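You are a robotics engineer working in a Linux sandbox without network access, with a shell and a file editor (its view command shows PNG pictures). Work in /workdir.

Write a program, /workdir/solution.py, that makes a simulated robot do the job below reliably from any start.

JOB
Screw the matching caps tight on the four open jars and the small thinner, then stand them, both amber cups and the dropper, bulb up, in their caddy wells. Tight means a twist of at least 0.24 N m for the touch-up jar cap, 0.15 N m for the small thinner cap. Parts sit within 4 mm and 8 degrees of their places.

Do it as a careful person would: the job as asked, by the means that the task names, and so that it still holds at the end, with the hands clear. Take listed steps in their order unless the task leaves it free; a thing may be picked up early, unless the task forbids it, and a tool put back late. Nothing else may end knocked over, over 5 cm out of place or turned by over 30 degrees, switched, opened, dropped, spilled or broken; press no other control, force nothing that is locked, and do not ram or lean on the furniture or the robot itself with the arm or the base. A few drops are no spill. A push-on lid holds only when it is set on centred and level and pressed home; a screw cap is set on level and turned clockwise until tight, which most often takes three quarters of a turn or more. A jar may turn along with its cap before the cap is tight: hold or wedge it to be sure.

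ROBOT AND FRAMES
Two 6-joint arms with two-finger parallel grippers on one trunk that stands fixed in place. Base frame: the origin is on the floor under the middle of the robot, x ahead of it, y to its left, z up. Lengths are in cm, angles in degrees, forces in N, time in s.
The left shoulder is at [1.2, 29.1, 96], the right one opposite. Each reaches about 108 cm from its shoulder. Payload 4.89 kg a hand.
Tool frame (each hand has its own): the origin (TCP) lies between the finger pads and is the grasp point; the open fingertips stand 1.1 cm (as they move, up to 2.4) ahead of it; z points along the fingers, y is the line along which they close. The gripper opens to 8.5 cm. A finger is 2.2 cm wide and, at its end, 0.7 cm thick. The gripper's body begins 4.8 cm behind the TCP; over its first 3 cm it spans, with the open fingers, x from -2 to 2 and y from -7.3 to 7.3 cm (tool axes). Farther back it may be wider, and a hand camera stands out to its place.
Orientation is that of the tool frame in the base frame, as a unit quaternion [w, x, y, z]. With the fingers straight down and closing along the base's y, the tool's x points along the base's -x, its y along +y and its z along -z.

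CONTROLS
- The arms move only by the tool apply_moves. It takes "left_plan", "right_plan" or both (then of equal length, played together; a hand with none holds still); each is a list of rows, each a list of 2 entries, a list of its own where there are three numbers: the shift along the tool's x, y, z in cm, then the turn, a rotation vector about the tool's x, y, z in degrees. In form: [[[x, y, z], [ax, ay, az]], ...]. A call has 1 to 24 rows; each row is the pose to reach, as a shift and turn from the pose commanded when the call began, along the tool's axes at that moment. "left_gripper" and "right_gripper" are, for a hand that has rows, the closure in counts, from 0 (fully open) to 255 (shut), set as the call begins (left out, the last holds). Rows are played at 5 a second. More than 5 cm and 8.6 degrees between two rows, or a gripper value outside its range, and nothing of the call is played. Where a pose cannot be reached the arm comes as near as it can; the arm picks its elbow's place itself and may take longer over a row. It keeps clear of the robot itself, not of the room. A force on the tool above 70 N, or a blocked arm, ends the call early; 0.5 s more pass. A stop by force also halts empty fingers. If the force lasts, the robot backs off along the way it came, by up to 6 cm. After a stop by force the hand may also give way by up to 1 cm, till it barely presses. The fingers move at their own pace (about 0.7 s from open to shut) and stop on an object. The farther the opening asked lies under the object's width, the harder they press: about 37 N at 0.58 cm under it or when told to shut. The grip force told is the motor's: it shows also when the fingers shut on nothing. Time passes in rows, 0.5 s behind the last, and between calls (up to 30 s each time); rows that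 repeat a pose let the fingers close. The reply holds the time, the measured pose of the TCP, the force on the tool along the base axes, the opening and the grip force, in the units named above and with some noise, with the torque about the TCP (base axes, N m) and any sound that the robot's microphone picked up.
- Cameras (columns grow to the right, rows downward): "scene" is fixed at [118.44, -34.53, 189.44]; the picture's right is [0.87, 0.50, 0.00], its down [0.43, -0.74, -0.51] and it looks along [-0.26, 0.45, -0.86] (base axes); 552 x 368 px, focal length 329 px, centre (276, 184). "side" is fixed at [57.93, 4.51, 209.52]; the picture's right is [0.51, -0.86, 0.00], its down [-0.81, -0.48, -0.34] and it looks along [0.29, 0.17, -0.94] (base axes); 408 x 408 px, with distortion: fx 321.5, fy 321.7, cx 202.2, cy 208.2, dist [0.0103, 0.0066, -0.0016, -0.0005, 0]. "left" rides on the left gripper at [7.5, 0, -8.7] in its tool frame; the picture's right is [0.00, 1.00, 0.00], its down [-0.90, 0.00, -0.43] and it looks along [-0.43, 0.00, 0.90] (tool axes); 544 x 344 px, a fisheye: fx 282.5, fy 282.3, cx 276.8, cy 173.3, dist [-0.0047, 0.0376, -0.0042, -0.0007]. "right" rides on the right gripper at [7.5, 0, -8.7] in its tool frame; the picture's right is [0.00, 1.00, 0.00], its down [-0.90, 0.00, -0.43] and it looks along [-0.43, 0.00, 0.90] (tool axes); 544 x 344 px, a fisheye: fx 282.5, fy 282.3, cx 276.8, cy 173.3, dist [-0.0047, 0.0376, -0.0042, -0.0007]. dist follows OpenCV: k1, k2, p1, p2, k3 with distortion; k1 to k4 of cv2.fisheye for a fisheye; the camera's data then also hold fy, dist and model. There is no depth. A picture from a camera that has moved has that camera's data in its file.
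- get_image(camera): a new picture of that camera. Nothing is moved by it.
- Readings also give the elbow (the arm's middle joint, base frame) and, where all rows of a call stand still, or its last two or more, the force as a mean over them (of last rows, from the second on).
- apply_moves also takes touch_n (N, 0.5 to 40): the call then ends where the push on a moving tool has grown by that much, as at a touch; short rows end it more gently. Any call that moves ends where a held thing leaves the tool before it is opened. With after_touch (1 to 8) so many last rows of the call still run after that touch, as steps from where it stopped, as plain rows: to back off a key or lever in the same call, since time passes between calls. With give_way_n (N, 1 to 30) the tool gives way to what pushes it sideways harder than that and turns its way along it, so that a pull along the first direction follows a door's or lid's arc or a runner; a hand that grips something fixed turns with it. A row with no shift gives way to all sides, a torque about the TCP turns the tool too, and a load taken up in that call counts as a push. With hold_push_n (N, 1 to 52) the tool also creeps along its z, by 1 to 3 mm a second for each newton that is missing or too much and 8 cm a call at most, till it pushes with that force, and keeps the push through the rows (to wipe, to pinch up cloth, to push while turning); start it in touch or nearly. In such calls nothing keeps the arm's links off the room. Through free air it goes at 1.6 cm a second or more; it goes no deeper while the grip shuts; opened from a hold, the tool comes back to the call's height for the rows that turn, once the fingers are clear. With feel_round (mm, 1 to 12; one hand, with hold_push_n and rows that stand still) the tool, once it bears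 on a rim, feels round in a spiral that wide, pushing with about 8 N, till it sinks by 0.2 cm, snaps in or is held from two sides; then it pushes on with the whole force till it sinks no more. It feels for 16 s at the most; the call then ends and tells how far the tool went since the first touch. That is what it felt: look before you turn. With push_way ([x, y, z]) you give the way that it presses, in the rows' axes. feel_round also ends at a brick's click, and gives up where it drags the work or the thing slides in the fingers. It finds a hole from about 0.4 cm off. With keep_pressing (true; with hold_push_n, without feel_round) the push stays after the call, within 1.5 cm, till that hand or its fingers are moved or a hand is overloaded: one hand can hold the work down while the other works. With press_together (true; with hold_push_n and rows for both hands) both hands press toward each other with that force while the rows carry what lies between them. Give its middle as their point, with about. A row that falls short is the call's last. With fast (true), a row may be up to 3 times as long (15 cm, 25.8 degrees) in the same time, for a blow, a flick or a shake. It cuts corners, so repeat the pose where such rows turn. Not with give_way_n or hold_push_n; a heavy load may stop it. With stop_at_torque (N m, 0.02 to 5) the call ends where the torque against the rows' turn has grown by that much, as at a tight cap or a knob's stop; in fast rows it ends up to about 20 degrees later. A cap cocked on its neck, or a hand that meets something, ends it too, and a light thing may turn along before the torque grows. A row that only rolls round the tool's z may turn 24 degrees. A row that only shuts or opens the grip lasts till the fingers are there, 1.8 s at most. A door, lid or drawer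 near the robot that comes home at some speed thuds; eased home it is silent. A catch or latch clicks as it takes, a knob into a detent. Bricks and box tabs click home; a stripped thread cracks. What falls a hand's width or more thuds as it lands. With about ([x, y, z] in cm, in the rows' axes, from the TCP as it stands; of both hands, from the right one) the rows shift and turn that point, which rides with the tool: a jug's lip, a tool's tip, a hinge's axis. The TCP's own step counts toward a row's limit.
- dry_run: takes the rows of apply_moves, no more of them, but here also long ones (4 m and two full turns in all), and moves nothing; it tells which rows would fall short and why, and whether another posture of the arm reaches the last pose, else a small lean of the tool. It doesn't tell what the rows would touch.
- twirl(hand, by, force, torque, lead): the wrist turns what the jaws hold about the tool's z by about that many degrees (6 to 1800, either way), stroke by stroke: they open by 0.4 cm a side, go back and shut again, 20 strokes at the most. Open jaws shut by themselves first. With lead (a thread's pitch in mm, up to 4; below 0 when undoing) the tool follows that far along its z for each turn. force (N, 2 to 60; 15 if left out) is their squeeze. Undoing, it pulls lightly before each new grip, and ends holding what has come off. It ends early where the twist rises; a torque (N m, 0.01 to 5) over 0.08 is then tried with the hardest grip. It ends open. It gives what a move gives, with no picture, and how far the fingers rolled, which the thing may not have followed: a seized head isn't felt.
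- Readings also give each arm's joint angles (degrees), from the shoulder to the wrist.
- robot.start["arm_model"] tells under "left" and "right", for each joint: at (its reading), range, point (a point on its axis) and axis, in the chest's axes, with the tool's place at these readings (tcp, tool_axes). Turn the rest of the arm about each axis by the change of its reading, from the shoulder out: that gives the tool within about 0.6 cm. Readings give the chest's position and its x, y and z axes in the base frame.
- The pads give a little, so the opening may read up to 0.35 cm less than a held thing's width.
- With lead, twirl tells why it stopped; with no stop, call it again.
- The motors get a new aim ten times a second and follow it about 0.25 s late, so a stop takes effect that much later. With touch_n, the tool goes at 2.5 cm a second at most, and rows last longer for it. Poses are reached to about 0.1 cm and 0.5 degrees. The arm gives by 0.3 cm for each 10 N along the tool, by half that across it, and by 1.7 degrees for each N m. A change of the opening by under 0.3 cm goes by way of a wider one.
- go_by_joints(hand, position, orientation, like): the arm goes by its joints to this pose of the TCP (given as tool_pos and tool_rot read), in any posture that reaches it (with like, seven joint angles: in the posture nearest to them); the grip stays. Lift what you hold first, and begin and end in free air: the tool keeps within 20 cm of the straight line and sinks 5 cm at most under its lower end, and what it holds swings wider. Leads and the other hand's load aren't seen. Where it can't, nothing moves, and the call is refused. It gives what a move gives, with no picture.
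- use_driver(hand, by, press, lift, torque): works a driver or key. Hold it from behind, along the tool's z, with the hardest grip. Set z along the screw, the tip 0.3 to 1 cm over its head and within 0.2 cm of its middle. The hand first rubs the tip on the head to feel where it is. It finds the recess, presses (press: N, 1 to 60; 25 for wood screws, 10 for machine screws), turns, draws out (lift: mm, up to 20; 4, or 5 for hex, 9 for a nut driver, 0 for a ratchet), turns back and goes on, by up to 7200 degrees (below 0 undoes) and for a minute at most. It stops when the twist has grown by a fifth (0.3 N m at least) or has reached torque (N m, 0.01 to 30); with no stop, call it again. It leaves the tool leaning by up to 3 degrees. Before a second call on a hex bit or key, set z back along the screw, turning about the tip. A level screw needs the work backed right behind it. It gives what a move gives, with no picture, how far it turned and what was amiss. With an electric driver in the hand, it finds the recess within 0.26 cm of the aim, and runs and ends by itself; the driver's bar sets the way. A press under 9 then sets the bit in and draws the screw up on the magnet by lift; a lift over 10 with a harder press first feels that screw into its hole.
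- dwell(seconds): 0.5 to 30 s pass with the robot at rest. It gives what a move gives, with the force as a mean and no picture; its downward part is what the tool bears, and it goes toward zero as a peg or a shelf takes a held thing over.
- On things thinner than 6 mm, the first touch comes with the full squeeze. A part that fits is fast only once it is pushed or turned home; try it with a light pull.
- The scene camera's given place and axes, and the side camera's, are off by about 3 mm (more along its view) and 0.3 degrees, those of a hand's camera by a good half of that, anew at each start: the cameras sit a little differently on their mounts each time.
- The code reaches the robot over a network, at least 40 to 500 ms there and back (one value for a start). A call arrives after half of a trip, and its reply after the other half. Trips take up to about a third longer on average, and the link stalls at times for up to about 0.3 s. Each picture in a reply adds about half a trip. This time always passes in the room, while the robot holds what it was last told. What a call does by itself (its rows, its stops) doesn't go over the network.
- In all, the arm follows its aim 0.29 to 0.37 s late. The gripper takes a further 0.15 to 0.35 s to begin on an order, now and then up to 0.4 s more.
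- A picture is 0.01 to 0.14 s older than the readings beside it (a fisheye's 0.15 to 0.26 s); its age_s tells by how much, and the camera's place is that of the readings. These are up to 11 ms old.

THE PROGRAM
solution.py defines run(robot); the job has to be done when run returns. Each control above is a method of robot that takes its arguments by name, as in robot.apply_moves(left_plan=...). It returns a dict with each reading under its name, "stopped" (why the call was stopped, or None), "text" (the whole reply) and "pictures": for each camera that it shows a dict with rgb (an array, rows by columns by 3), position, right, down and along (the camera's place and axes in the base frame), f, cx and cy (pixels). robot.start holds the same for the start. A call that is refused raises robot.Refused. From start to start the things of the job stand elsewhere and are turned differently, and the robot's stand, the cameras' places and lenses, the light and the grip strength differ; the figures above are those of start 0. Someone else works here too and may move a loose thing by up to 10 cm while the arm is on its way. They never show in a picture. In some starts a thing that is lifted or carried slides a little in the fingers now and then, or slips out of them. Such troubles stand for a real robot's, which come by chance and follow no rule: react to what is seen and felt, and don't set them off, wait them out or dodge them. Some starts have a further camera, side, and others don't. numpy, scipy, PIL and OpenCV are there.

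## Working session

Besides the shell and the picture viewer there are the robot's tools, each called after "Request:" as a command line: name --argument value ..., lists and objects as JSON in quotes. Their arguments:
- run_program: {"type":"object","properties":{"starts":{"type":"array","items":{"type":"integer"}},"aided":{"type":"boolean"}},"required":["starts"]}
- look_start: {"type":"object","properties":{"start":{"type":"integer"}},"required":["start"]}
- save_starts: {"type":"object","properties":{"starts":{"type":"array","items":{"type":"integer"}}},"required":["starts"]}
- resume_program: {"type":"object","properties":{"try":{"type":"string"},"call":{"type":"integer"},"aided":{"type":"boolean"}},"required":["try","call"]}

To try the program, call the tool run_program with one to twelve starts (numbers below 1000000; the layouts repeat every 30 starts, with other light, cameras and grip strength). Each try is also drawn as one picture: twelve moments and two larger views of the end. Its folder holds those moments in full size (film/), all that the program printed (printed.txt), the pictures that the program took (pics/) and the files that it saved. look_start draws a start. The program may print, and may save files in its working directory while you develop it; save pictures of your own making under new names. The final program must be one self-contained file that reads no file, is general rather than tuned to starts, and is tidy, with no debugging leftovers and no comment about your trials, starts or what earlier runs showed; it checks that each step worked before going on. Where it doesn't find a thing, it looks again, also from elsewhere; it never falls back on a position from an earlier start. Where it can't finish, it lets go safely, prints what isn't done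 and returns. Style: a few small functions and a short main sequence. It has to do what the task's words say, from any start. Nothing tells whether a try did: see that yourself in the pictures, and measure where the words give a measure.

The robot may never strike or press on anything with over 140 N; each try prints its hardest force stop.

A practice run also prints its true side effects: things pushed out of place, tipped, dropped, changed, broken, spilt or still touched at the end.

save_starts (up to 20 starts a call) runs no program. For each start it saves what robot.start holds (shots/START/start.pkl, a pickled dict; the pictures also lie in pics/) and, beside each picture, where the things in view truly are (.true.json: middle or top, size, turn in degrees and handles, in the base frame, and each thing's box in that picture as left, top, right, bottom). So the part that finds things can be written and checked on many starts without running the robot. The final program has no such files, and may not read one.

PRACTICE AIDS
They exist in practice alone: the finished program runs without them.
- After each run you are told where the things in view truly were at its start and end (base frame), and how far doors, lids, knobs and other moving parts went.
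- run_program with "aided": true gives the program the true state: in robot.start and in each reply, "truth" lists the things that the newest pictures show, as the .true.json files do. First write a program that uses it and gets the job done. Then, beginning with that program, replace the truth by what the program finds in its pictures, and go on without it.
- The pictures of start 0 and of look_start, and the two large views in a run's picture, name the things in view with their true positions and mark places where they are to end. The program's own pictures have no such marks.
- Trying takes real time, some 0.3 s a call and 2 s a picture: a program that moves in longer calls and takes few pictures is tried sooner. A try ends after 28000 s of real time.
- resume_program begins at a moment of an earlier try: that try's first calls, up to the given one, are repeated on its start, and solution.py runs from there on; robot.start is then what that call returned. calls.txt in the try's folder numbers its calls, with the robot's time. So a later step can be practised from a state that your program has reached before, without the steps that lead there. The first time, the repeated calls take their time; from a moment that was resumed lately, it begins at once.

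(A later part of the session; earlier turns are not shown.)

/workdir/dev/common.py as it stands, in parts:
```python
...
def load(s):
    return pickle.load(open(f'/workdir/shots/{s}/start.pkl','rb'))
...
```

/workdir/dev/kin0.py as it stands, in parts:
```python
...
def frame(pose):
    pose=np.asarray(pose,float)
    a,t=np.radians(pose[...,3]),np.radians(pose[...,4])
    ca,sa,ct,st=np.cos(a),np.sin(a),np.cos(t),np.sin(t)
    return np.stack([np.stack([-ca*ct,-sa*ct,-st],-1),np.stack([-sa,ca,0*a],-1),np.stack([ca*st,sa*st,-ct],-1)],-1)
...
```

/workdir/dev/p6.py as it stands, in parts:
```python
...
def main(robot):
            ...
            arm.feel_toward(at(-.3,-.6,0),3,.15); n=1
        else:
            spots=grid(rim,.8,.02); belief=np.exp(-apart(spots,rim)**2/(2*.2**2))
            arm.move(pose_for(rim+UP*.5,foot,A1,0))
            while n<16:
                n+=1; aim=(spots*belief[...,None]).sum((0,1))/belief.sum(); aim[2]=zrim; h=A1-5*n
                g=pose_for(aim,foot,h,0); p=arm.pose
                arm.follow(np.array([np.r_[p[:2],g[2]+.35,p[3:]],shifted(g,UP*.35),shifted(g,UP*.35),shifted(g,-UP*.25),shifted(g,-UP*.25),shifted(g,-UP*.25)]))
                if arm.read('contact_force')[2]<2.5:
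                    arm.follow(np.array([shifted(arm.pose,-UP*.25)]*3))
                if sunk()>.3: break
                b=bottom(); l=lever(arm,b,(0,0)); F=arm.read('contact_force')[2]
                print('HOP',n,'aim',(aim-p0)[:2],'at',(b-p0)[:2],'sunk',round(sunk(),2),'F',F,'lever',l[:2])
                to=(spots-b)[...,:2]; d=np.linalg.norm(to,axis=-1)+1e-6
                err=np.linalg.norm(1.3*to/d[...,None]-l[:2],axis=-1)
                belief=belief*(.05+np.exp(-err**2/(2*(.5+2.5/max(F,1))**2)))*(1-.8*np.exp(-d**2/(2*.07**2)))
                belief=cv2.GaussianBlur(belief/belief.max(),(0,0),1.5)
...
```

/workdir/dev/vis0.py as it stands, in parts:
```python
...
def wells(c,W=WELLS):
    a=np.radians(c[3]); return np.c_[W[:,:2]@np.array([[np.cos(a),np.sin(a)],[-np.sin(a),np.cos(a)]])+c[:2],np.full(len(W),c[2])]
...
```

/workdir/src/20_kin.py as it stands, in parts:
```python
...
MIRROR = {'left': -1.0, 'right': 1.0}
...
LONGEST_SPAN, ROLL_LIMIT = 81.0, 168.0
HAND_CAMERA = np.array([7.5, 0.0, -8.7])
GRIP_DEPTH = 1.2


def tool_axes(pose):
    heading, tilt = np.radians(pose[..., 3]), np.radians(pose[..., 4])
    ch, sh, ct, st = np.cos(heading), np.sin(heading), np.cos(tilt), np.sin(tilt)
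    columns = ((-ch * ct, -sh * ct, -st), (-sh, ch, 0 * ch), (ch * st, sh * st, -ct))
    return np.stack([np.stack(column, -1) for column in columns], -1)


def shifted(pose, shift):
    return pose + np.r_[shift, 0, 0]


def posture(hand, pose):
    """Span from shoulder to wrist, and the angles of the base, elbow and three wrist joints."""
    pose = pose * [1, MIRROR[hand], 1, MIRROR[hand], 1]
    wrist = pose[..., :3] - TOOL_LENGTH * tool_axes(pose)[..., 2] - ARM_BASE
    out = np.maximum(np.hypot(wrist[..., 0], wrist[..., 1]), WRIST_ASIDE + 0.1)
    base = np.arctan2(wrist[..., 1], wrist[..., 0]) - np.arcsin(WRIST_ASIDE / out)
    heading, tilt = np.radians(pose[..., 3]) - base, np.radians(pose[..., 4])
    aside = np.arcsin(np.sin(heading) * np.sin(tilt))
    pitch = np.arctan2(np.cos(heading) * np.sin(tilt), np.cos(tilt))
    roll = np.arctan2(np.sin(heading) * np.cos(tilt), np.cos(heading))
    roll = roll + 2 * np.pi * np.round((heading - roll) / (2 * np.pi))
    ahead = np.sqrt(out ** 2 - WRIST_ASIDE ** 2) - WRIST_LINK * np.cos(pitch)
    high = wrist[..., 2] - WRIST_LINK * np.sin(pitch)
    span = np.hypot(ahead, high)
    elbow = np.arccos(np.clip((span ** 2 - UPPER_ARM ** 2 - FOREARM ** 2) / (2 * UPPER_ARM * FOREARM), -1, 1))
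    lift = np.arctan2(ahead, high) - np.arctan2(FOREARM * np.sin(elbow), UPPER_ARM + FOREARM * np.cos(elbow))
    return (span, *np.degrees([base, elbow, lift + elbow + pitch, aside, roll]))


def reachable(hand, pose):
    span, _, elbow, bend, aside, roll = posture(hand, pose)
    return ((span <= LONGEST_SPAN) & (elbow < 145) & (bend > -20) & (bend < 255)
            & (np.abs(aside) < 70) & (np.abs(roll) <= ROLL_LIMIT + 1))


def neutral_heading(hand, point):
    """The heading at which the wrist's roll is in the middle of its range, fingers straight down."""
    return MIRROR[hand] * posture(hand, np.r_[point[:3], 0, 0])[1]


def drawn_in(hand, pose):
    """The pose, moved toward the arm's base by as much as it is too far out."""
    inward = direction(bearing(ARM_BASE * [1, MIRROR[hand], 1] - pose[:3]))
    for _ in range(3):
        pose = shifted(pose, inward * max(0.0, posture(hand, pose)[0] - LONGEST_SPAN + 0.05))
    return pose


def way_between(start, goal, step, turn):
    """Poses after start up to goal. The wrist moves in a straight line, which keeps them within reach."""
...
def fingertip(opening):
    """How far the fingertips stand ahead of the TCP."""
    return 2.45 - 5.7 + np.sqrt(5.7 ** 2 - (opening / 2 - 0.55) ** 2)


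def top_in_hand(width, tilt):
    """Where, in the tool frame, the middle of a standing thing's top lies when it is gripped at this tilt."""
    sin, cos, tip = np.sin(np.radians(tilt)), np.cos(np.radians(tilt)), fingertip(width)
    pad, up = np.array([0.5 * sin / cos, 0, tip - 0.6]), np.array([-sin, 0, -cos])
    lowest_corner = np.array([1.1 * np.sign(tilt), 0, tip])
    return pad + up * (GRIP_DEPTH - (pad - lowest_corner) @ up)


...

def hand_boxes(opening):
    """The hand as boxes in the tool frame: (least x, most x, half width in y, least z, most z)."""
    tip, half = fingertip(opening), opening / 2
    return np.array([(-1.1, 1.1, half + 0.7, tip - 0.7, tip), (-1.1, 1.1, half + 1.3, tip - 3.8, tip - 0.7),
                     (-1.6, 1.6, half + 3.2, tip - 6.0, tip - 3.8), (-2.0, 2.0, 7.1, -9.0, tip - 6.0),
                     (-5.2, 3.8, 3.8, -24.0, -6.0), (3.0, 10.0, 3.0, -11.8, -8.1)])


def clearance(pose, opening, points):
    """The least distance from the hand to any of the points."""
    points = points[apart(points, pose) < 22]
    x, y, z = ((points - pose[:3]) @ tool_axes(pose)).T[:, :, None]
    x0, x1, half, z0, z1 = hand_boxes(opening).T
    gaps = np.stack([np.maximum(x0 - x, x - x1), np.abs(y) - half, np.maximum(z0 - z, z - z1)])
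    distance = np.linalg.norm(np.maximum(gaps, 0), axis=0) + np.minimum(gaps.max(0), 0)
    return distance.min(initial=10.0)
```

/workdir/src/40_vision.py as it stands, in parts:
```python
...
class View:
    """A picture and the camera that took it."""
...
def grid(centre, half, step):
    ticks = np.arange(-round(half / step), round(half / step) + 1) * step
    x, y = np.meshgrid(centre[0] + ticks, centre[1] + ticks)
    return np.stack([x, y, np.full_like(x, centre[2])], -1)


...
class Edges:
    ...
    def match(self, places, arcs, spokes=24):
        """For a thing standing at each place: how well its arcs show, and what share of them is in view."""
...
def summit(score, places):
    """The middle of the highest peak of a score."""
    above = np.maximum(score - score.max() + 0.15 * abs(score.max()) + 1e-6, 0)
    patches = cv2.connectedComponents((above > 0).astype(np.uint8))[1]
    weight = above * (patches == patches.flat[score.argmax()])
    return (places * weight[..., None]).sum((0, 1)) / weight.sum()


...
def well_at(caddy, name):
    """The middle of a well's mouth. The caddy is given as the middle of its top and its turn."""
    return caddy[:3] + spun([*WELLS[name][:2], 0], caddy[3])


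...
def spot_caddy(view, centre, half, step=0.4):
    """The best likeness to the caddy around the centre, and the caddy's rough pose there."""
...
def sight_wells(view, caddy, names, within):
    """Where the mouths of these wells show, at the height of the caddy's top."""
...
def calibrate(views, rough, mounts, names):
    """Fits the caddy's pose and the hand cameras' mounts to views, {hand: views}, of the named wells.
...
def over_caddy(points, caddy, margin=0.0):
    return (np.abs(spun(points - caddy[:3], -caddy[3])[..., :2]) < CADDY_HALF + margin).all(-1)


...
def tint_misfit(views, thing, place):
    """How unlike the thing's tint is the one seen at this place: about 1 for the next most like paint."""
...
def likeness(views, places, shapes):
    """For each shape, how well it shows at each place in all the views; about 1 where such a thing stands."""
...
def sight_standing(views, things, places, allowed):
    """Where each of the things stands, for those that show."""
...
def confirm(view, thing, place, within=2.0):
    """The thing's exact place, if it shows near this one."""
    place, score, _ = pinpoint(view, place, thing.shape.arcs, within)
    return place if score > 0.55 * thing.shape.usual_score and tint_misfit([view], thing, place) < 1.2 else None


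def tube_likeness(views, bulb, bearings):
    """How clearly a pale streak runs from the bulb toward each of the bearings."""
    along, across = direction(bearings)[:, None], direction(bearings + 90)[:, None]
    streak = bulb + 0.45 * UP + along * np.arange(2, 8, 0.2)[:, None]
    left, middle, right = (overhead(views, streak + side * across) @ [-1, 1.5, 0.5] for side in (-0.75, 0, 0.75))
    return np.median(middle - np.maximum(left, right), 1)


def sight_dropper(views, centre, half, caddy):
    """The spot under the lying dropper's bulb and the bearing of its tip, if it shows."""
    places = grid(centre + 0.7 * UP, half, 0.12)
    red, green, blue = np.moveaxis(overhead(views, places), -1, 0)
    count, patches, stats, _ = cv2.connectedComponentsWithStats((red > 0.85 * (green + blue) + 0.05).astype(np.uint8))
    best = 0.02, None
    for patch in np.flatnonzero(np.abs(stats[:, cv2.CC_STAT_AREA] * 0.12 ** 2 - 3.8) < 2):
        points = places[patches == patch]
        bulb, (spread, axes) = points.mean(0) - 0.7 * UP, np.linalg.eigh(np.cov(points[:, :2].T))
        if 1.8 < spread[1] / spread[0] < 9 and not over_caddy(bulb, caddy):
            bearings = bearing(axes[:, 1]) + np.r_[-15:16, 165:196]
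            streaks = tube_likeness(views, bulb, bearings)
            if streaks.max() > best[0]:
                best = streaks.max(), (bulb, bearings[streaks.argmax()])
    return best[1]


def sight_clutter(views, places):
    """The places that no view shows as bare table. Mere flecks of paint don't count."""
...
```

```bash
cd /workdir && mkdir -p dev/old/src2 && cp src/*.py dev/old/src2/ && cat > src/10_head.py <<'EOF'
"""Caps four touch-up jars and a thinner bottle, then stands them, two cups and a dropper in a caddy.

Units are cm, degrees and N, in the base frame. A pose is (x, y, z, heading, tilt) of a TCP: at tilt 0
the fingers point straight down, and a positive tilt swings them toward the heading.
"""
from collections import namedtuple

import cv2
import numpy as np
from scipy.optimize import least_squares, linear_sum_assignment
from scipy.spatial import Delaunay, cKDTree
from scipy.spatial.transform import Rotation

# ---------------------------------------------------------------- the things of the job

# Arcs are the circles that show on a standing thing: (radius, height, which half shows). A thing's tint
# is its colour as a share of the table's, taken at tint_height; usual_score is how well its arcs tend to show.
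WHOLE, NEAR, FAR = 0, -1, 1
Shape = namedtuple('Shape', 'radius height top_width tint_height usual_score arcs')
JAR = Shape(1.7, 4.9, 2.7, 2.0, 0.27, ((1.68, 3.0, WHOLE), (1.66, 0.7, NEAR), (1.38, 4.9, FAR)))
JAR_CAP = Shape(1.7, 1.7, 3.35, 1.7, 0.34, ((1.63, 1.7, WHOLE), (1.65, 0.1, NEAR)))
CAPPED_JAR = Shape(1.7, 5.2, 3.35, 5.2, 0.28, ((1.63, 5.2, WHOLE), (1.66, 0.7, NEAR)))
BOTTLE = Shape(2.1, 9.6, 2.3, 5.0, 0.22, ((1.17, 9.65, WHOLE), (2.16, 0.5, NEAR), (2.16, 3.7, NEAR)))
BOTTLE_CAP = Shape(1.5, 1.6, 3.0, 1.6, 0.3, ((1.48, 1.65, WHOLE), (1.48, 0.1, NEAR)))
CAPPED_BOTTLE = Shape(2.1, 9.9, 3.0, 9.9, 0.22, ((1.48, 9.9, WHOLE), (2.16, 0.5, NEAR), (2.16, 3.7, NEAR)))
CUP = Shape(2.2, 3.8, 4.3, 1.5, 0.38, ((2.19, 3.85, WHOLE), (1.56, 0.1, NEAR)))
DROPPER = Shape(0.7, 10.7, 1.3, 10.0, 0.4, ((0.68, 9.9, WHOLE),))
LYING_DROPPER = Shape(0.7, 1.4, 1.3, 0.7, 1.0, ())
BULB_TO_TIP, DROPPER_SLOPE = 9.2, 2.3

# For each paint, the tints of its open jar and of its cap.
PAINTS = {'black': ((0.23, 0.23, 0.21), (0.2, 0.2, 0.2)), 'silver': ((0.5, 0.53, 0.53), (0.52, 0.53, 0.55)),
          'red': ((0.5, 0.23, 0.21), (0.82, 0.22, 0.18)), 'blue': ((0.24, 0.27, 0.35), (0.23, 0.36, 0.75))}
MILKY, WHITE, AMBER, RUBBER = (0.85, 0.86, 0.84), (1.07, 1.08, 1.1), (0.8, 0.58, 0.35), (0.8, 0.3, 0.22)

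# What a cap makes of a vessel, the twist that counts as tight and the one to aim for (N m),
# and how high over its foot the other hand holds the vessel meanwhile.
Closure = namedtuple('Closure', 'shape least_twist twist hold_height')
CLOSURES = {JAR: Closure(CAPPED_JAR, 0.24, 0.37, 1.6), BOTTLE: Closure(CAPPED_BOTTLE, 0.15, 0.24, 4.5)}

# Wells in the caddy's own frame: x, y and the radius of the mouth as it shows.
WELLS = {'blue jar': (-2.43, -7.23, 2.25), 'red jar': (-2.43, -2.41, 2.25),
         'silver jar': (-2.43, 2.41, 2.25), 'black jar': (-2.43, 7.23, 2.25),
         'dropper': (2.78, -8.43, 0.45), 'first cup': (2.78, -4.22, 1.985),
         'second cup': (2.78, 1.19, 1.985), 'thinner': (2.78, 7.01, 2.25)}
CADDY_HALF, CADDY_HEIGHT, WELL_DEPTH = np.array([5.8, 10.2]), 2.4, 1.85

# How a cap goes onto its neck and the other things into their wells: how deep, with what push, and how far
# off the middle at most. On a miss the push acts at the lever's length toward the right place.
Fit = namedtuple('Fit', 'depth push slack lever')
FITS = {JAR_CAP: Fit(1.0, 8, 0.07, 1.3), BOTTLE_CAP: Fit(1.0, 8, 0.07, 1.15),
        CAPPED_JAR: Fit(WELL_DEPTH, 8, 0.13, -1.7), CAPPED_BOTTLE: Fit(WELL_DEPTH, 8, 0.13, -2.0),
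        CUP: Fit(WELL_DEPTH, 4, 0.2, -1.6), DROPPER: Fit(WELL_DEPTH, 4, 0.2, 0.0)}

WORK_AREA = np.array([78.0, 5.0, 74.0 + CADDY_HEIGHT])
UP = np.array([0.0, 0.0, 1.0])


class Setback(Exception):
    """A step did not work; it may be tried again after a fresh look."""


class Thing:
    """A thing of the job and what is known of it."""

    def __init__(self, name, shape, tint, cap=None):
        self.name, self.shape, self.tint = name, shape, tint
        self.cap, self.closure = cap, CLOSURES.get(shape)   # the cap is None once it is on
        self.place = None       # the middle of its foot; of the lying dropper, the spot under its bulb
        self.pointing = 0.0     # the bearing of the lying dropper's tip
        self.needs_tightening, self.stowed = cap is not None, False
        self.setbacks = 0

    @property
    def lying(self):
        return self.shape is DROPPER and not self.stowed

    def outline(self):
        """Points on its surface."""
        if self.lying:
            line = self.place + direction(self.pointing) * np.arange(-1.4, BULB_TO_TIP, 0.7)[:, None]
            return np.vstack([line + 1.2 * UP + side * direction(self.pointing + 90) for side in (-0.6, 0.6)])
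        ring = self.place + self.shape.radius * direction(np.arange(0, 360, 30))
        return np.vstack([ring + height * UP for height in np.arange(self.shape.height, 0, -1.2)])


def things_of_the_job():
    """In the order in which they go into the caddy: low ones first, so that the tall ones are in nobody's way."""
    cups = [Thing(name, CUP, AMBER) for name in ('first cup', 'second cup')]
    jars = [Thing(f'{paint} jar', JAR, jar, Thing(f'{paint} cap', JAR_CAP, cap)) for paint, (jar, cap) in PAINTS.items()]
    thinner = Thing('thinner', BOTTLE, MILKY, Thing('thinner cap', BOTTLE_CAP, WHITE))
    return cups + jars + [thinner, Thing('dropper', DROPPER, RUBBER)]


def spun(points, degrees):
    return Rotation.from_euler('z', degrees, degrees=True).apply(np.reshape(points, (-1, 3))).reshape(np.shape(points))


def direction(degrees):
    angle = np.radians(degrees)
    return np.stack([np.cos(angle), np.sin(angle), 0 * angle], -1)


def bearing(vector):
    return np.degrees(np.arctan2(vector[1], vector[0]))


def wrapped(degrees, around):
    return around + (degrees - around + 180) % 360 - 180


def apart(a, b):
    """Horizontal distance."""
    return np.linalg.norm(np.asarray(a)[..., :2] - np.asarray(b)[..., :2], axis=-1)


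EOF
python3 - <<'EOF'
import re
p='/workdir/src/20_kin.py'; s=open(p).read()
s=s.replace('''HAND_CAMERA = np.array([7.5, 0.0, -8.7])
GRIP_DEPTH = 1.2
''','''HEADINGS = np.arange(-165, 166, 15)     # those that are tried, from the neutral one
HAND_CAMERA = np.array([7.5, 0.0, -8.7])
GRIP_DEPTH = 1.2
RISE = 6.0 * UP     # how far a hand goes straight up from a thing, and straight down to it
''')
s=s.replace('''def posture(hand, pose):''','''def raised(pose, height):
    return np.maximum(pose, [-np.inf, -np.inf, height, -np.inf, -np.inf])


def posture(hand, pose):''')
a=s.index('def top_in_hand'); b=s.index('def hand_boxes')
s=s[:a]+'''def foot_in_hand(shape, tilt):
    """Where, in the tool frame, the middle of a thing's foot lies when its top is gripped at this tilt."""
    sin, cos, tip = np.sin(np.radians(tilt)), np.cos(np.radians(tilt)), fingertip(shape.top_width)
    pad, up = np.array([0.5 * sin / cos, 0, tip - 0.6]), np.array([-sin, 0, -cos])
    lowest_corner = np.array([1.1 * np.sign(tilt), 0, tip])
    return pad + up * (GRIP_DEPTH - (pad - lowest_corner) @ up - shape.height)


def pose_for(point, in_hand, heading, tilt):
    """The pose that brings a point of the tool frame to a point of the base frame."""
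    pose = np.stack(np.broadcast_arrays(*point, heading, tilt), -1).astype(float)
    pose[..., :3] -= tool_axes(pose) @ in_hand
    return pose


def opening_for(shape):
    return max(shape.top_width + 1.4, 3.5)


'''+s[b:]
s=s.replace("points[apart(points, pose) < 22]","points[apart(points, pose) < 20]")
open(p,'w').write(s)
p='/workdir/src/40_vision.py'; s=open(p).read()
s=s.replace("@ [-1, 1.5, 0.5]","@ [-2, 1.5, 0.5]").replace("best = 0.02, None","best = 0.05, None").replace("* 0.12 ** 2 - 3.8) < 2)","* 0.12 ** 2 - 3.3) < 1.8)")
s=s.replace("count, patches, stats, _ = cv2.connectedComponentsWithStats((red","_, patches, stats, _ = cv2.connectedComponentsWithStats((red")
open(p,'w').write(s)
EOF
cat > src/30_arm.py <<'EOF'
# ---------------------------------------------------------------- commanding the arms

# Length and turn of one row, and whether the rows are fast ones.
Pace = namedtuple('Pace', 'step turn fast')
BRISK, LADEN, GENTLE = Pace(8.0, 18.0, True), Pace(5.0, 18.0, True), Pace(2.5, 7.0, False)
SHUT, CUP_SQUEEZE = 0.0, 4.0    # openings to ask for; a thin cup is squeezed only lightly


class Arm:
    """One arm. Each move starts from the measured pose, so errors never add up."""

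    def __init__(self, robot, hand, readings):
        self.robot, self.hand, self.readings = robot, hand, readings
        self.rest = np.array([50.0, -36.0 * MIRROR[hand], 102.0, 0.0, 0.0])
        self.mount = np.zeros(6)    # how the hand camera sits off its given place and axes
        self.load = None            # the thing in the fingers
        self.foot = None            # the middle of its foot, in the tool frame
        self.origin = None          # the pose in which it was lifted

    def read(self, name):
        return np.array(self.readings[f'{self.hand}_{name}'], float)

    @property
    def axes(self):
        return Rotation.from_quat(np.roll(self.read('tool_rot'), -1)).as_matrix()

    @property
    def pose(self):
        axes, joints = self.axes, self.read('joint angles')
        heading = wrapped(bearing([axes[1, 1], -axes[0, 1]]), MIRROR[self.hand] * (joints[0] - joints[6]))
        return np.r_[self.read('tool_pos'), heading, bearing([-axes[2, 2], -axes[2, 0]])]

    @property
    def opening(self):
        return float(self.read('gripper_width'))

    @property
    def hang(self):
        """How far the fingers or their load may reach below the TCP."""
        return np.linalg.norm(self.foot) + 1 if self.load else 2.5

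    @property
    def roll_left(self):
        """How far the wrist can still roll clockwise, fingers straight down."""
        return self.pose[3] - neutral_heading(self.hand, self.pose) - HEADINGS[0]

    def point(self, in_hand):
        return self.read('tool_pos') + self.axes @ in_hand

    def holds(self, width):
        return self.read('grasp_force') > 2 and abs(self.opening - width) < 0.6

    def play(self, rows, opening=None, **options):
        """Plays rows and returns why they were stopped, if they were."""
        if opening is not None:
            options[f'{self.hand}_gripper'] = int(np.clip(round((8.52 - opening) * 30), 0, 255))
        try:
            reply = self.robot.apply_moves(**{f'{self.hand}_plan': np.asarray(rows, float).tolist()}, **options)
        except self.robot.Refused as refusal:
            raise Setback(f'a move was refused: {refusal}')
        self.readings.update(reply)
        if self.load and not self.holds(self.load.shape.top_width):
            lost, self.load = self.load, None
            raise Setback(f'the {lost.name} slipped out of the fingers')
        return reply['stopped']

    def stay(self, rows=1, **options):
        return self.play(np.zeros((rows, 2, 3)), **options)

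    def roll(self, degrees, per_row=22.0, **options):
        """Turns about the tool's own z, clockwise seen from above."""
        count = int(np.ceil(abs(degrees) / per_row))
        rows = np.zeros((count, 2, 3))
        rows[:, 1, 2] = np.arange(1, count + 1) * degrees / count
        return self.play(rows, **options)

    def follow(self, poses, **options):
        for first in range(0, len(poses), 24):
            part, axes = np.array(poses[first:first + 24]), self.axes
            give = self.read('contact_force') @ axes * [0.015, 0.015, 0.03]
            shifts = (part[:, :3] - self.read('tool_pos')) @ axes + give * (np.linalg.norm(give) > 0.05)
            turns = Rotation.from_matrix(axes.T @ tool_axes(part)).as_rotvec(degrees=True)
            stopped = self.play(np.stack([shifts, turns], 1), **options)
            if stopped:
                return stopped
        return None

    def move(self, *goals, pace=GENTLE, **options):
        """Moves through free air, by way of each goal."""
        poses = [self.pose]
        for goal in goals:
            poses += [*way_between(poses[-1], goal, pace.step, pace.turn)] + [goal] * pace.fast
        stopped = self.follow(poses[1:] + poses[-1:] * pace.fast, fast=pace.fast, **options)
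        if stopped or np.linalg.norm(self.pose[:3] - goals[-1][:3]) > 1.5:
            raise Setback(f'the {self.hand} hand did not arrive: {stopped or "it fell short"}')

    def settle(self, goal, within):
        for _ in range(3):
            if apart(self.pose, goal) > within or abs(self.pose[2] - goal[2]) > 0.25:
                self.move(goal)

    def lower(self, goal):
        """Comes down to the goal, ever more slowly, or till something is touched. Returns by how much it fell short."""
        poses = [self.pose]
        for over, step in ((RISE, 2.0), (1.5 * UP, 1.0), (0 * UP, 0.3)):
            poses += [*way_between(poses[-1], shifted(goal, over), step, GENTLE.turn)]
        self.follow(poses[1:], touch_n=4)
        return self.pose[2] - goal[2]

    def rise(self):
        self.move(drawn_in(self.hand, shifted(self.pose, RISE)))

    def press_down(self, force):
        """Sinks for a moment, or till the tool bears down with this force."""
        self.stay(4, hold_push_n=force, push_way=(-UP @ self.axes).tolist())

    def take(self, thing, foot):
        """Counts the thing, its foot now at this point, as the load and lifts it."""
        self.load, self.foot, self.origin = thing, (foot - self.pose[:3]) @ self.axes * [1, 0, 1], self.pose
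        thing.place = None
        self.rise()

    def release(self):
        thing, self.load = self.load, None
        self.stay(opening=opening_for(thing.shape))
        self.rise()

    def view(self):
        return View(self.robot.get_image(camera=self.hand)['pictures'][self.hand], self.mount)


EOF
cat > src/50_plan.py <<'EOF'


# ---------------------------------------------------------------- the table, and ways to grip what is on it

TILTS = (0, 15, -15, 30, -30, 45, -45)
Grip = namedtuple('Grip', 'cost arm tilt heading')
Errand = namedtuple('Errand', 'cost taker carrier spot')


class Bench:
    """The arms, and what is known of the table before them."""

    def __init__(self, robot):
        readings = dict(robot.start)
        self.robot, self.arms = robot, [Arm(robot, hand, readings) for hand in MIRROR]
        self.things = things_of_the_job()
        self.caddy = np.r_[WORK_AREA, 0.0]
        self.clutter = np.zeros((0, 3))     # points over places that are not bare table
        self.footholds = []                 # places where things have stood: there is table between them
        self.surveys = 0

    @property
    def table(self):
        return self.caddy[2] - CADDY_HEIGHT

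    def other(self, arm):
        return self.arms[arm is self.arms[0]]

    def with_caps(self):
        return self.things + [thing.cap for thing in self.things if thing.cap]

    def floor_of_well(self, thing):
        return well_at(self.caddy, thing.name) - WELL_DEPTH * UP

    def grips(self, tilts=TILTS):
        return [Grip(abs(tilt) / 30, arm, tilt, None) for arm in self.arms for tilt in tilts]

    def obstacles(self, but=None):
        """Points on the caddy and on the things of the job."""
        top = (grid((0, 0, 0), 1, 0.1) * [*CADDY_HALF, 0]).reshape(-1, 3)
        outlines = [thing.outline() for thing in self.with_caps() if thing is not but and thing.place is not None]
        return np.vstack([self.caddy[:3] + spun(top, self.caddy[3]), *outlines])

    def free_spots(self, thing):
        """Places on the table where the thing could stand, each with the room left around it."""
        spots = grid([*self.caddy[:2], self.table], 42, 1.5).reshape(-1, 3)
        spots = spots[Delaunay(np.array(self.footholds)[:, :2]).find_simplex(spots[:, :2]) >= 0]
        taken = cKDTree(np.vstack([self.obstacles(thing), self.clutter])[:, :2])
        rooms = taken.query(spots[:, :2])[0] - thing.shape.radius
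        return [(spot, room) for spot, room in zip(spots, rooms) if room > 1.2]


def awkwardness(bench, arm, poses, thing):
    """The cost of handling the thing in each pose: the higher, the less room there is; inf where it won't do."""
    costs, opening = np.full(len(poses), np.inf), opening_for(thing.cap.shape if thing.cap else thing.shape)
    within_reach = np.flatnonzero(reachable(arm.hand, poses) & reachable(arm.hand, shifted(poses, RISE)))
    obstacles = bench.obstacles(thing) if len(within_reach) else None
    for index in within_reach:
        room = clearance(poses[index], opening, obstacles)
        if room > 0.3:
            costs[index] = max(0, 1.5 - room) + 0.5 * max(0, 1 - clearance(poses[index], opening, bench.clutter))
    return costs


def regrips(bench, grips, thing, place, turning=False):
    """Those grips that also work for the thing at this place, each at its best heading there, cheapest first.

    For turning a cap on, all headings have to work, and the first of a clockwise turn is given."""
    shape, options = thing.closure.shape if turning else thing.shape, []
    for cost, arm, tilt, _ in grips:
        headings = neutral_heading(arm.hand, place) + HEADINGS
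        costs = awkwardness(bench, arm, pose_for(place, foot_in_hand(shape, tilt), headings, tilt), thing)
        best = -1 if turning else (costs + np.abs(HEADINGS) / 1000).argmin()
        options.append(Grip(cost + (costs.max() if turning else costs[best]), arm, tilt, headings[best]))
    return sorted((grip for grip in options if grip.cost < np.inf), key=lambda grip: grip.cost)


def plan_errand(bench, grips, thing, turning=False):
    """The best of the grips for the thing. If none works where it stands, also where to carry it first, and how."""
    takers = regrips(bench, grips, thing, thing.place, turning)
    if takers:
        return Errand(takers[0].cost, takers[0], None, None)
    best, carriers = Errand(np.inf, None, None, None), regrips(bench, bench.grips(), thing, thing.place)
    for spot, room in bench.free_spots(thing):
        takers = regrips(bench, grips, thing, spot, turning)
        bringers = takers and regrips(bench, carriers, thing, spot)
        if bringers:
            cost = 4 + takers[0].cost + bringers[0].cost + max(0, 3 - room) + apart(spot, thing.place) / 100
            best = min(best, Errand(cost, takers[0], bringers[0], spot), key=lambda errand: errand.cost)
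    return best


def bulb_pose(arm, dropper, tilt):
    """The pose that grips the lying dropper's bulb with the fingers slanting toward its tip."""
    heading = wrapped(dropper.pointing + 180 * (tilt < 0), neutral_heading(arm.hand, dropper.place))
    return pose_for(dropper.place, foot_in_hand(LYING_DROPPER, tilt), heading, tilt)


def plan_dropper(bench, dropper):
    """A grip on the lying dropper, and what that grip becomes once the dropper is upright over its well."""
    plans = []
    for grip in bench.grips((45, -45)):
        pose = bulb_pose(grip.arm, dropper, grip.tilt)
        cost = awkwardness(bench, grip.arm, pose[None], dropper)[0] + (grip.tilt > 0)
        upright = grip._replace(cost=cost, tilt=grip.tilt - np.sign(grip.tilt) * (90 - DROPPER_SLOPE))
        plans += [(grip._replace(heading=pose[3]), end) for end in regrips(bench, [upright], dropper, bench.floor_of_well(dropper))]
    if not plans:
        raise Setback('no hand gets at the dropper')
    return min(plans, key=lambda plan: plan[1].cost)


EOF
cat > src/60_look.py <<'EOF'
# ---------------------------------------------------------------- moving about and looking

TALLEST = 11.8      # over the table, of all that stands in the work area
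SURVEY_AIMS = np.array([(-9, -32), (9, -32), (9, -10), (-9, -10)])      # the right hand's, in the caddy's frame
CALIBRATION_LOOKS = ((0, 25), (70, 0), (150, -15))                      # heading from the neutral one, and tilt


def cross_over(bench, arm, goal, **options):
    """Goes to the goal, or to above it, at a height that is clear of everything."""
    height = bench.table + TALLEST + arm.hang
    way = [drawn_in(arm.hand, raised(pose, height)) for pose in (arm.pose, goal)]
    pace = BRISK if not arm.load else GENTLE if arm.load.cap else LADEN
    arm.move(*way[int(arm.pose[2] > height - 1):], pace=pace, **options)


def travel(bench, arm, goal, **options):
    """Crosses over, with the other arm out of the way."""
    other = bench.other(arm)
    if apart(other.pose, other.rest) > 3:
        cross_over(bench, other, other.rest)
    cross_over(bench, arm, goal, **options)


def look_at(bench, arm, target, heading, tilt=0, distance=24):
    """A view of the target, from the reachable pose nearest to this heading and tilt; past the load, if there is one."""
    headings, tilts = np.meshgrid(neutral_heading(arm.hand, target) + HEADINGS, np.arange(-45, 46, 5))
    rays = np.array([(-0.2, -0.28, 0.94), (-0.2, 0.28, 0.94)] if arm.load else [(-0.22, 0, 0.975)])
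    poses = np.array([pose_for(target, HAND_CAMERA + distance * ray, headings, tilts) for ray in rays])
    poses = raised(poses.reshape(-1, 5), bench.table + TALLEST + arm.hang)
    poses = poses[reachable(arm.hand, poses)]
    if not len(poses):
        raise Setback(f'the {arm.hand} hand gets no view')
    travel(bench, arm, poses[(np.abs(poses[:, 3:] - [heading, tilt]) @ [1, 6]).argmin()])
    return arm.view()


def look_around(bench, arm):
    """Views of the arm's half of the table and of the caddy; each survey takes them from somewhat elsewhere."""
    mirror, turn = MIRROR[arm.hand], (bench.caddy[3] + 90) % 180 - 90
    middle = bench.caddy[:3] + min(bench.surveys, 3) * direction(137.0 * bench.surveys)
    aims = [middle + spun([x, y * mirror, -CADDY_HEIGHT], turn) for x, y in SURVEY_AIMS]
    outward = neutral_heading(arm.hand, middle)
    return ([look_at(bench, arm, aim, turn, distance=34) for aim in aims]
            + [look_at(bench, arm, middle, outward + mirror * heading, tilt) for heading, tilt in CALIBRATION_LOOKS])


def glimpse_caddy(bench, views):
    """Takes the best likeness to the caddy in these views and the fixed cameras' as its rough pose."""
    for camera in bench.robot.start['pictures'].keys() - MIRROR.keys():
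        views = views + [View(bench.robot.get_image(camera=camera)['pictures'][camera])]
    score, caddy = max((spot_caddy(view, WORK_AREA, 36) for view in views), key=lambda match: match[0])
    if score > 0.4:
        bench.caddy = caddy


def find_caddy(bench, views):
    """Fits the caddy's exact pose, and with it the hand cameras' mounts, to views {hand: views} of its empty wells."""
    empty = [thing.name for thing in bench.things if not thing.stowed]
    caddy, mounts, agreeing = calibrate(views, bench.caddy, {arm.hand: arm.mount for arm in bench.arms}, empty)
    if agreeing < 6 * (len(empty) - 2):
        glimpse_caddy(bench, sum(views.values(), []))
        raise Setback('the caddy is not where it seemed to be')
    bench.caddy = caddy
    for arm in bench.arms:
        arm.mount = mounts[arm.hand]


def find_things(bench, views):
    """Finds the things on the table; those that are not there may be in their wells."""
    middle = np.r_[bench.caddy[:2], bench.table]
    places = grid(middle, 48, 0.2)
    standing = [thing for thing in bench.with_caps() if not thing.stowed and not thing.lying]
    found = sight_standing(views, standing, places, ~over_caddy(places, bench.caddy, 1))
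    for thing in bench.with_caps():
        thing.place = found.get(thing)
        if thing.lying:
            thing.place, thing.pointing = sight_dropper(views, middle, 48, bench.caddy)
    for thing in bench.things:
        if thing.place is None and not thing.needs_tightening:
            thing.stowed = shows_at(views, thing, bench.floor_of_well(thing))
            thing.place = bench.floor_of_well(thing) if thing.stowed else None
    bench.footholds += [*found.values(), *(middle + spun([[-5, -9, 0], [-5, 9, 0], [5, 0, 0]], bench.caddy[3]))]


def find_clutter(bench, views):
    """Notes what else lies on the table. Nothing of it is touched."""
    places = grid([*bench.caddy[:2], bench.table], 48, 0.4)
    points = places[::2, ::2][sight_clutter(views, places)[::2, ::2]] + 2 * UP
    known = cKDTree(bench.obstacles()[:, :2]).query(points[:, :2])[0] < 2
    bench.clutter = points[~known]


def survey(bench):
    """Looks the table over with both hands and finds everything anew."""
    if not bench.surveys:
        glimpse_caddy(bench, [])
    try:
        views = {arm.hand: look_around(bench, arm) for arm in bench.arms}
    finally:
        bench.surveys += 1
    find_caddy(bench, views)
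    find_things(bench, sum(views.values(), []))
    find_clutter(bench, sum(views.values(), []))


def look_again(bench, grip, thing):
    """Takes the thing's exact place from a close look."""
    view = look_at(bench, grip.arm, thing.place + (0 if thing.lying else thing.shape.height / 2) * UP, grip.heading)
    if thing.lying:
        thing.place, thing.pointing = sight_dropper([view], thing.place, 4, bench.caddy)
    else:
        thing.place = confirm(view, thing, thing.place)
    if thing.place is None:
        raise Setback(f'the {thing.name} is not where it was')


EOF
cat > src/70_skills.py <<'EOF'
# ---------------------------------------------------------------- picking, placing and fitting

MOST_DABS = 20


def come_down(bench, arm, goal, **options):
    """Travels to above the goal and comes down to it. Returns by how much it fell short."""
    travel(bench, arm, shifted(goal, RISE), **options)
    return arm.lower(goal)


def pick_up(bench, grip, thing):
    arm = grip.arm
    look_again(bench, grip, thing)
    if thing.lying:
        pose = bulb_pose(arm, thing, grip.tilt)
        foot = thing.place + BULB_TO_TIP * direction(thing.pointing) + (0.7 - BULB_TO_TIP * np.radians(DROPPER_SLOPE)) * UP
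    else:
        pose, foot = pose_for(thing.place, foot_in_hand(thing.shape, grip.tilt), grip.heading, grip.tilt), thing.place
    if come_down(bench, arm, pose, opening=opening_for(thing.shape)) > 0.5:
        raise Setback(f'the fingers met something on their way down to the {thing.name}')
    arm.settle(pose, 0.15)
    arm.stay(opening=CUP_SQUEEZE if thing.shape is CUP else SHUT)
    if not arm.holds(thing.shape.top_width):
        raise Setback(f'the fingers did not close on the {thing.name}')
    arm.take(thing, foot)


def set_down(bench, arm, pose):
    """Lowers the load till the table bears it, with the hand at about this pose, and lets go."""
    short = come_down(bench, arm, shifted(pose, -UP))
    if not 0.2 < short < 2.2:
        bench.clutter = np.vstack([bench.clutter, arm.point(arm.foot)])
        raise Setback(f'the {arm.load.name} did not come to rest on the table')
    arm.load.place = np.r_[arm.point(arm.foot)[:2], bench.table]
    arm.release()


def fetch(bench, grips, thing, turning=False):
    """Returns the best of the grips for the thing, after carrying it to where that works if need be."""
    cost, taker, carrier, spot = plan_errand(bench, grips, thing, turning)
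    if cost == np.inf:
        raise Setback(f'no hand gets at the {thing.name}')
    if carrier:
        pick_up(bench, regrips(bench, [carrier], thing, thing.place)[0], thing)
        set_down(bench, carrier.arm, pose_for(spot, carrier.arm.foot, carrier.heading, carrier.tilt))
    return taker


def dab(arm, pose, fit):
    """Hops over to the pose, where the load would just touch, and bears down. Returns how far it sinks."""
    hop, press = shifted(pose, 0.35 * UP), shifted(pose, -0.25 * UP)
    arm.follow([np.r_[arm.pose[:2], hop[2], arm.pose[3:]], hop, hop, press, press, press])
    for _ in range(5):
        if arm.read('contact_force')[2] < 0.5 * fit.push and pose[2] - arm.pose[2] < fit.depth + 0.6:
            arm.press_down(fit.push)
    return pose[2] - arm.pose[2]


def after_miss(belief, spots, arm, fit):
    """The belief in each spot as the right one, after a miss: it is not here, and it lies where the lever points."""
    foot, force = arm.point(arm.foot), arm.read('contact_force')
    moment = 100 * arm.read('moment') - np.cross(foot - arm.pose[:3], force)
    push, distance = max(force[2], 1), apart(spots, foot) + 1e-6
    misfit = apart(fit.lever * (spots - foot) / distance[..., None], np.cross(UP, moment) / push)
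    belief = belief * (0.05 + np.exp(-0.5 * (misfit / (0.5 + 2.5 / push)) ** 2))
    belief = belief * (1 - 0.8 * np.exp(-0.5 * (distance / fit.slack) ** 2))
    return cv2.GaussianBlur(belief / belief.max(), (0, 0), 1.5)


def home_in(bench, grip, mouth, twiddle=0):
    """Dabs the load onto the mouth, each time where it most likely goes in, till it does; sliding would drag the work.

    The hand turns by the twiddle between dabs."""
    arm, fit = grip.arm, FITS[grip.arm.load.shape]
    spots = grid(mouth, 0.9, 0.02)
    belief = np.exp(-0.5 * (apart(spots, mouth) / 0.2) ** 2)
    if come_down(bench, arm, pose_for(mouth + 0.5 * UP, arm.foot, grip.heading, grip.tilt)) > 1.0:
        raise Setback(f'the {arm.load.name} met something on its way down')
    sunk = mouth[2] - arm.point(arm.foot)[2] if arm.point(arm.foot)[2] > mouth[2] + 0.75 else 0
    for count in range(MOST_DABS):
        arm.foot = arm.foot + min(sunk, 0) * UP @ arm.axes     # an early touch: the load has slid down in the fingers
        aim = summit(cv2.GaussianBlur(belief, (0, 0), 5), spots)
        sunk = dab(arm, pose_for(aim, arm.foot, grip.heading - twiddle * count, grip.tilt), fit)
        if sunk > fit.depth + 0.6:
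            break
        if sunk > fit.depth - 0.4:
            return
        belief = after_miss(belief, spots, arm, fit)
    raise Setback(f'the {arm.load.name} did not go home')


# ---------------------------------------------------------------- the steps of the job

MEETING_POINT = np.array([66.0, -8.0, 96.0])    # where the left hand holds a vessel whose cap the right one turns


def put_cap_on(bench, vessel):
    """Seats the cap, turns it on as far as the wrist goes and lifts the vessel by it. Returns the arm that did."""
    cap = vessel.cap
    grips = [min(bench.grips([0]), key=lambda grip: 1.2 * plan_errand(bench, [grip], vessel, turning=True).cost
                 + plan_errand(bench, [grip], cap).cost)]
    turn = fetch(bench, grips, vessel, turning=True)
    pick_up(bench, fetch(bench, grips, cap), cap)
    look_again(bench, turn, vessel)
    home_in(bench, turn, vessel.place + vessel.shape.height * UP, twiddle=5)
    turn.arm.roll(min(turn.arm.roll_left, 300), hold_push_n=12)
    vessel.shape, vessel.tint, vessel.cap = vessel.closure.shape, cap.tint, None
    turn.arm.take(vessel, np.r_[turn.arm.point(turn.arm.foot)[:2], bench.table])
    return turn.arm


def hold_still(holder, vessel):
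    holder.stay(opening=SHUT)
    if not holder.holds(2 * vessel.shape.radius - 0.15):
        raise Setback(f'the other hand did not close on the {vessel.name}')


def turn_tight(arm, holder, vessel):
    """Turns the cap in long strokes while it runs freely, then in short steps. Returns the twist reached."""
    twist = 0.0
    for _ in range(20):
        if arm.roll_left < 12:
            holder.stay(opening=6.5)
            arm.roll(-300)
            hold_still(holder, vessel)
        if twist < 0.06:
            arm.roll(min(arm.roll_left - 6, 190), per_row=8, stop_at_torque=0.08)
        arm.roll(4, per_row=2)
        twist = (arm.read('moment')[2] - holder.read('moment')[2]) / 2
        if twist > vessel.closure.twist:
            break
    return twist


def tighten(bench, arm, vessel):
    """Turns the cap tight in mid-air, while the other hand holds the vessel from the side."""
    holder, mirror = bench.other(arm), MIRROR[arm.hand]
    meeting, waist = MEETING_POINT * [1, mirror, 1], arm.foot - [0, 0, vessel.closure.hold_height]
    travel(bench, arm, pose_for(meeting, waist, neutral_heading(arm.hand, meeting) + 160, 0))
    hold = pose_for(arm.point(waist), [0, 0, 1.0], -50 * mirror, 80)
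    before = shifted(hold, -8 * tool_axes(hold)[:, 2])
    holder.move(before, pace=BRISK, opening=6.5)
    holder.move(hold)
    holder.settle(hold, 0.12)
    hold_still(holder, vessel)
    vessel.needs_tightening = turn_tight(arm, holder, vessel) < 1.25 * vessel.closure.least_twist
    holder.stay(opening=6.5)
    holder.move(before)
    if vessel.needs_tightening:
        raise Setback(f'the cap of the {vessel.name} did not come tight')


def close(bench, vessel):
    if vessel.cap:
        arm = put_cap_on(bench, vessel)
    else:
        grip = fetch(bench, bench.grips([0]), vessel)
        pick_up(bench, grip, vessel)
        arm = grip.arm
    tighten(bench, arm, vessel)
    set_down(bench, arm, arm.origin)


def stow(bench, thing):
    floor = bench.floor_of_well(thing)
    if thing.lying:
        start, end = plan_dropper(bench, thing)
    else:
        start = fetch(bench, regrips(bench, bench.grips(), thing, floor), thing)
        end = regrips(bench, [start], thing, floor)[0]
    pick_up(bench, start, thing)
    view = look_at(bench, end.arm, floor + WELL_DEPTH * UP, end.heading)
    mouth = sight_wells(view, bench.caddy, [thing.name], 0.8).get(thing.name)
    if mouth is None:
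        raise Setback(f'the well for the {thing.name} is not where it was')
    home_in(bench, end, mouth)
    thing.place, thing.stowed = floor, True
    end.arm.release()
    if not shows_at([look_at(bench, end.arm, floor + thing.shape.height * UP, end.heading)], thing, floor):
        raise Setback(f'the {thing.name} does not show in its well')


def free_hands(bench):
    """Backs the empty hands away from whatever they were at, and sets down what is still held."""
    for arm in sorted(bench.arms, key=lambda arm: arm.load is not None):
        if arm.load:
            put_back(bench, arm)
        elif apart(arm.pose, arm.rest) > 3:
            arm.stay(opening=arm.opening + 1.4)
            arm.move(drawn_in(arm.hand, shifted(arm.pose, -8 * arm.axes[:, 2])))


def put_back(bench, arm):
    """Sets the load down where it was taken, or on a free spot if that has proved blocked."""
    pose, thing = arm.origin, arm.load
    foot = pose[:3] + tool_axes(pose) @ arm.foot
    if apart(bench.clutter, foot).min(initial=9) < 1:
        for spot, _ in sorted(bench.free_spots(thing), key=lambda free: -free[1]):
            grips = regrips(bench, [Grip(0, arm, pose[4], None)], thing, spot)
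            if grips:
                pose = pose_for(spot, arm.foot, grips[0].heading, pose[4])
                break
    arm.rise()
    set_down(bench, arm, pose)


EOF
cat > src/80_main.py <<'EOF'
# ---------------------------------------------------------------- the job

MOST_SETBACKS, MOST_ROUNDS = 4, 16


def to_do(bench):
    """The things that are not yet in their wells and are still worth another try."""
    return [thing for thing in bench.things if not thing.stowed and thing.setbacks < MOST_SETBACKS]


def attempt(step, bench, thing):
    try:
        step(bench, thing)
    except Setback:
        thing.setbacks += 1
        raise


def require_seen(bench, thing):
    for part in filter(None, (thing, thing.cap)):
        if part.place is None:
            raise Setback(f'the {part.name} is not to be seen')


def work(bench):
    """All caps first, starting with those that lie nearest to their vessels; then the caddy."""
    for thing in to_do(bench):
        attempt(require_seen, bench, thing)
    vessels = [thing for thing in to_do(bench) if thing.needs_tightening]
    for vessel in sorted(vessels, key=lambda vessel: apart(vessel.place, (vessel.cap or vessel).place)):
        attempt(close, bench, vessel)
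    for thing in to_do(bench):
        attempt(stow, bench, thing)


def run(robot):
    bench = Bench(robot)
    for _ in range(MOST_ROUNDS):
        try:
            survey(bench)
            if not to_do(bench):
                break
            work(bench)
        except Setback as setback:
            print(f'Setback: {setback}.')
            recover(bench)
    for arm in bench.arms:
        cross_over(bench, arm, arm.rest)
    for thing in bench.things:
        if not thing.stowed:
            print(f'Not done: the {thing.name} is not {"closed tight" if thing.needs_tightening else "in its well"}.')


def recover(bench):
    for _ in range(4):
        try:
            return free_hands(bench)
        except Setback as setback:
            print(f'Setback while freeing the hands: {setback}.')
EOF
python3 - <<'EOF'
p='/workdir/src/40_vision.py'; s=open(p).read()
s=s.replace('''def tube_likeness(''','''def shows_at(views, thing, place):
    """Whether the thing stands at this very place."""
    places = grid(place, 0.8, 0.1)
    score = likeness(views, places, [thing.shape])[thing.shape]
    return score.max() > 0.5 and tint_misfit(views, thing, summit(score, places)) < 1.5


def tube_likeness(''')
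s=s.replace('''    """The spot under the lying dropper's bulb and the bearing of its tip, if it shows."""''','''    """The spot under the lying dropper's bulb and the bearing of its tip; None for both if it doesn't show."""''')
s=s.replace("best = 0.05, None","best = 0.05, (None, None)")
s=s.rstrip('\n')+'\n'
open(p,'w').write(s)
EOF
cat src/*.py > /tmp/all.py && python3 -m py_compile /tmp/all.py && wc /tmp/all.py
```

```text
 1146  6734 54189 /tmp/all.py
```

```bash
cd /workdir && wc -l src/*.py && cat src/20_kin.py | sed -n '1,30p;70,125p'
```

```text
  116 src/10_head.py
  121 src/20_kin.py
  131 src/30_arm.py
  285 src/40_vision.py
  111 src/50_plan.py
  116 src/60_look.py
  207 src/70_skills.py
   59 src/80_main.py
 1146 total
# ---------------------------------------------------------------- geometry of the arms and hands

MIRROR = {'left': -1.0, 'right': 1.0}
ARM_BASE = np.array([6.0, -42.0, 96.0])
UPPER_ARM, FOREARM, WRIST_ASIDE, WRIST_LINK, TOOL_LENGTH = 42.5, 39.2, 13.4, 10.0, 24.2
LONGEST_SPAN, ROLL_LIMIT = 81.0, 168.0
HEADINGS = np.arange(-165, 166, 15)     # those that are tried, from the neutral one
HAND_CAMERA = np.array([7.5, 0.0, -8.7])
GRIP_DEPTH = 1.2
RISE = 6.0 * UP     # how far a hand goes straight up from a thing, and straight down to it


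def tool_axes(pose):
    heading, tilt = np.radians(pose[..., 3]), np.radians(pose[..., 4])
    ch, sh, ct, st = np.cos(heading), np.sin(heading), np.cos(tilt), np.sin(tilt)
    columns = ((-ch * ct, -sh * ct, -st), (-sh, ch, 0 * ch), (ch * st, sh * st, -ct))
    return np.stack([np.stack(column, -1) for column in columns], -1)


def shifted(pose, shift):
    return pose + np.r_[shift, 0, 0]


def raised(pose, height):
    return np.maximum(pose, [-np.inf, -np.inf, height, -np.inf, -np.inf])


def posture(hand, pose):
    """Span from shoulder to wrist, and the angles of the base, elbow and three wrist joints."""
    pose = pose * [1, MIRROR[hand], 1, MIRROR[hand], 1]
    change = goal - start
    swing = np.radians(abs(change[3])) * TOOL_LENGTH * np.abs(np.sin(np.radians(ends[:, 4]))).max()
    length = max(np.linalg.norm(change[:3]), apart(*wrists) + swing)
    count = max(1, int(np.ceil(max(length / step, np.hypot(*change[3:]) / turn))))
    share = np.arange(1, count + 1)[:, None] / count
    poses = start + share * change
    poses[:, :2] = wrists[0] + share * (wrists[1] - wrists[0]) + TOOL_LENGTH * tool_axes(poses)[:, :2, 2]
    return poses


def fingertip(opening):
    """How far the fingertips stand ahead of the TCP."""
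    return 2.45 - 5.7 + np.sqrt(5.7 ** 2 - (opening / 2 - 0.55) ** 2)


def foot_in_hand(shape, tilt):
    """Where, in the tool frame, the middle of a thing's foot lies when its top is gripped at this tilt."""
    sin, cos, tip = np.sin(np.radians(tilt)), np.cos(np.radians(tilt)), fingertip(shape.top_width)
    pad, up = np.array([0.5 * sin / cos, 0, tip - 0.6]), np.array([-sin, 0, -cos])
    lowest_corner = np.array([1.1 * np.sign(tilt), 0, tip])
    return pad + up * (GRIP_DEPTH - (pad - lowest_corner) @ up - shape.height)


def pose_for(point, in_hand, heading, tilt):
    """The pose that brings a point of the tool frame to a point of the base frame."""
    pose = np.stack(np.broadcast_arrays(*point, heading, tilt), -1).astype(float)
    pose[..., :3] -= tool_axes(pose) @ in_hand
    return pose


def opening_for(shape):
    return max(shape.top_width + 1.4, 3.5)


def hand_boxes(opening):
    """The hand as boxes in the tool frame: (least x, most x, half width in y, least z, most z)."""
    tip, half = fingertip(opening), opening / 2
    return np.array([(-1.1, 1.1, half + 0.7, tip - 0.7, tip), (-1.1, 1.1, half + 1.3, tip - 3.8, tip - 0.7),
                     (-1.6, 1.6, half + 3.2, tip - 6.0, tip - 3.8), (-2.0, 2.0, 7.1, -9.0, tip - 6.0),
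                     (-5.2, 3.8, 3.8, -24.0, -6.0), (3.0, 10.0, 3.0, -11.8, -8.1)])


def clearance(pose, opening, points):
    """The least distance from the hand to any of the points."""
    points = points[apart(points, pose) < 20]
    x, y, z = ((points - pose[:3]) @ tool_axes(pose)).T[:, :, None]
    x0, x1, half, z0, z1 = hand_boxes(opening).T
    gaps = np.stack([np.maximum(x0 - x, x - x1), np.abs(y) - half, np.maximum(z0 - z, z - z1)])
    distance = np.linalg.norm(np.maximum(gaps, 0), axis=0) + np.minimum(gaps.max(0), 0)
    return distance.min(initial=10.0)
```

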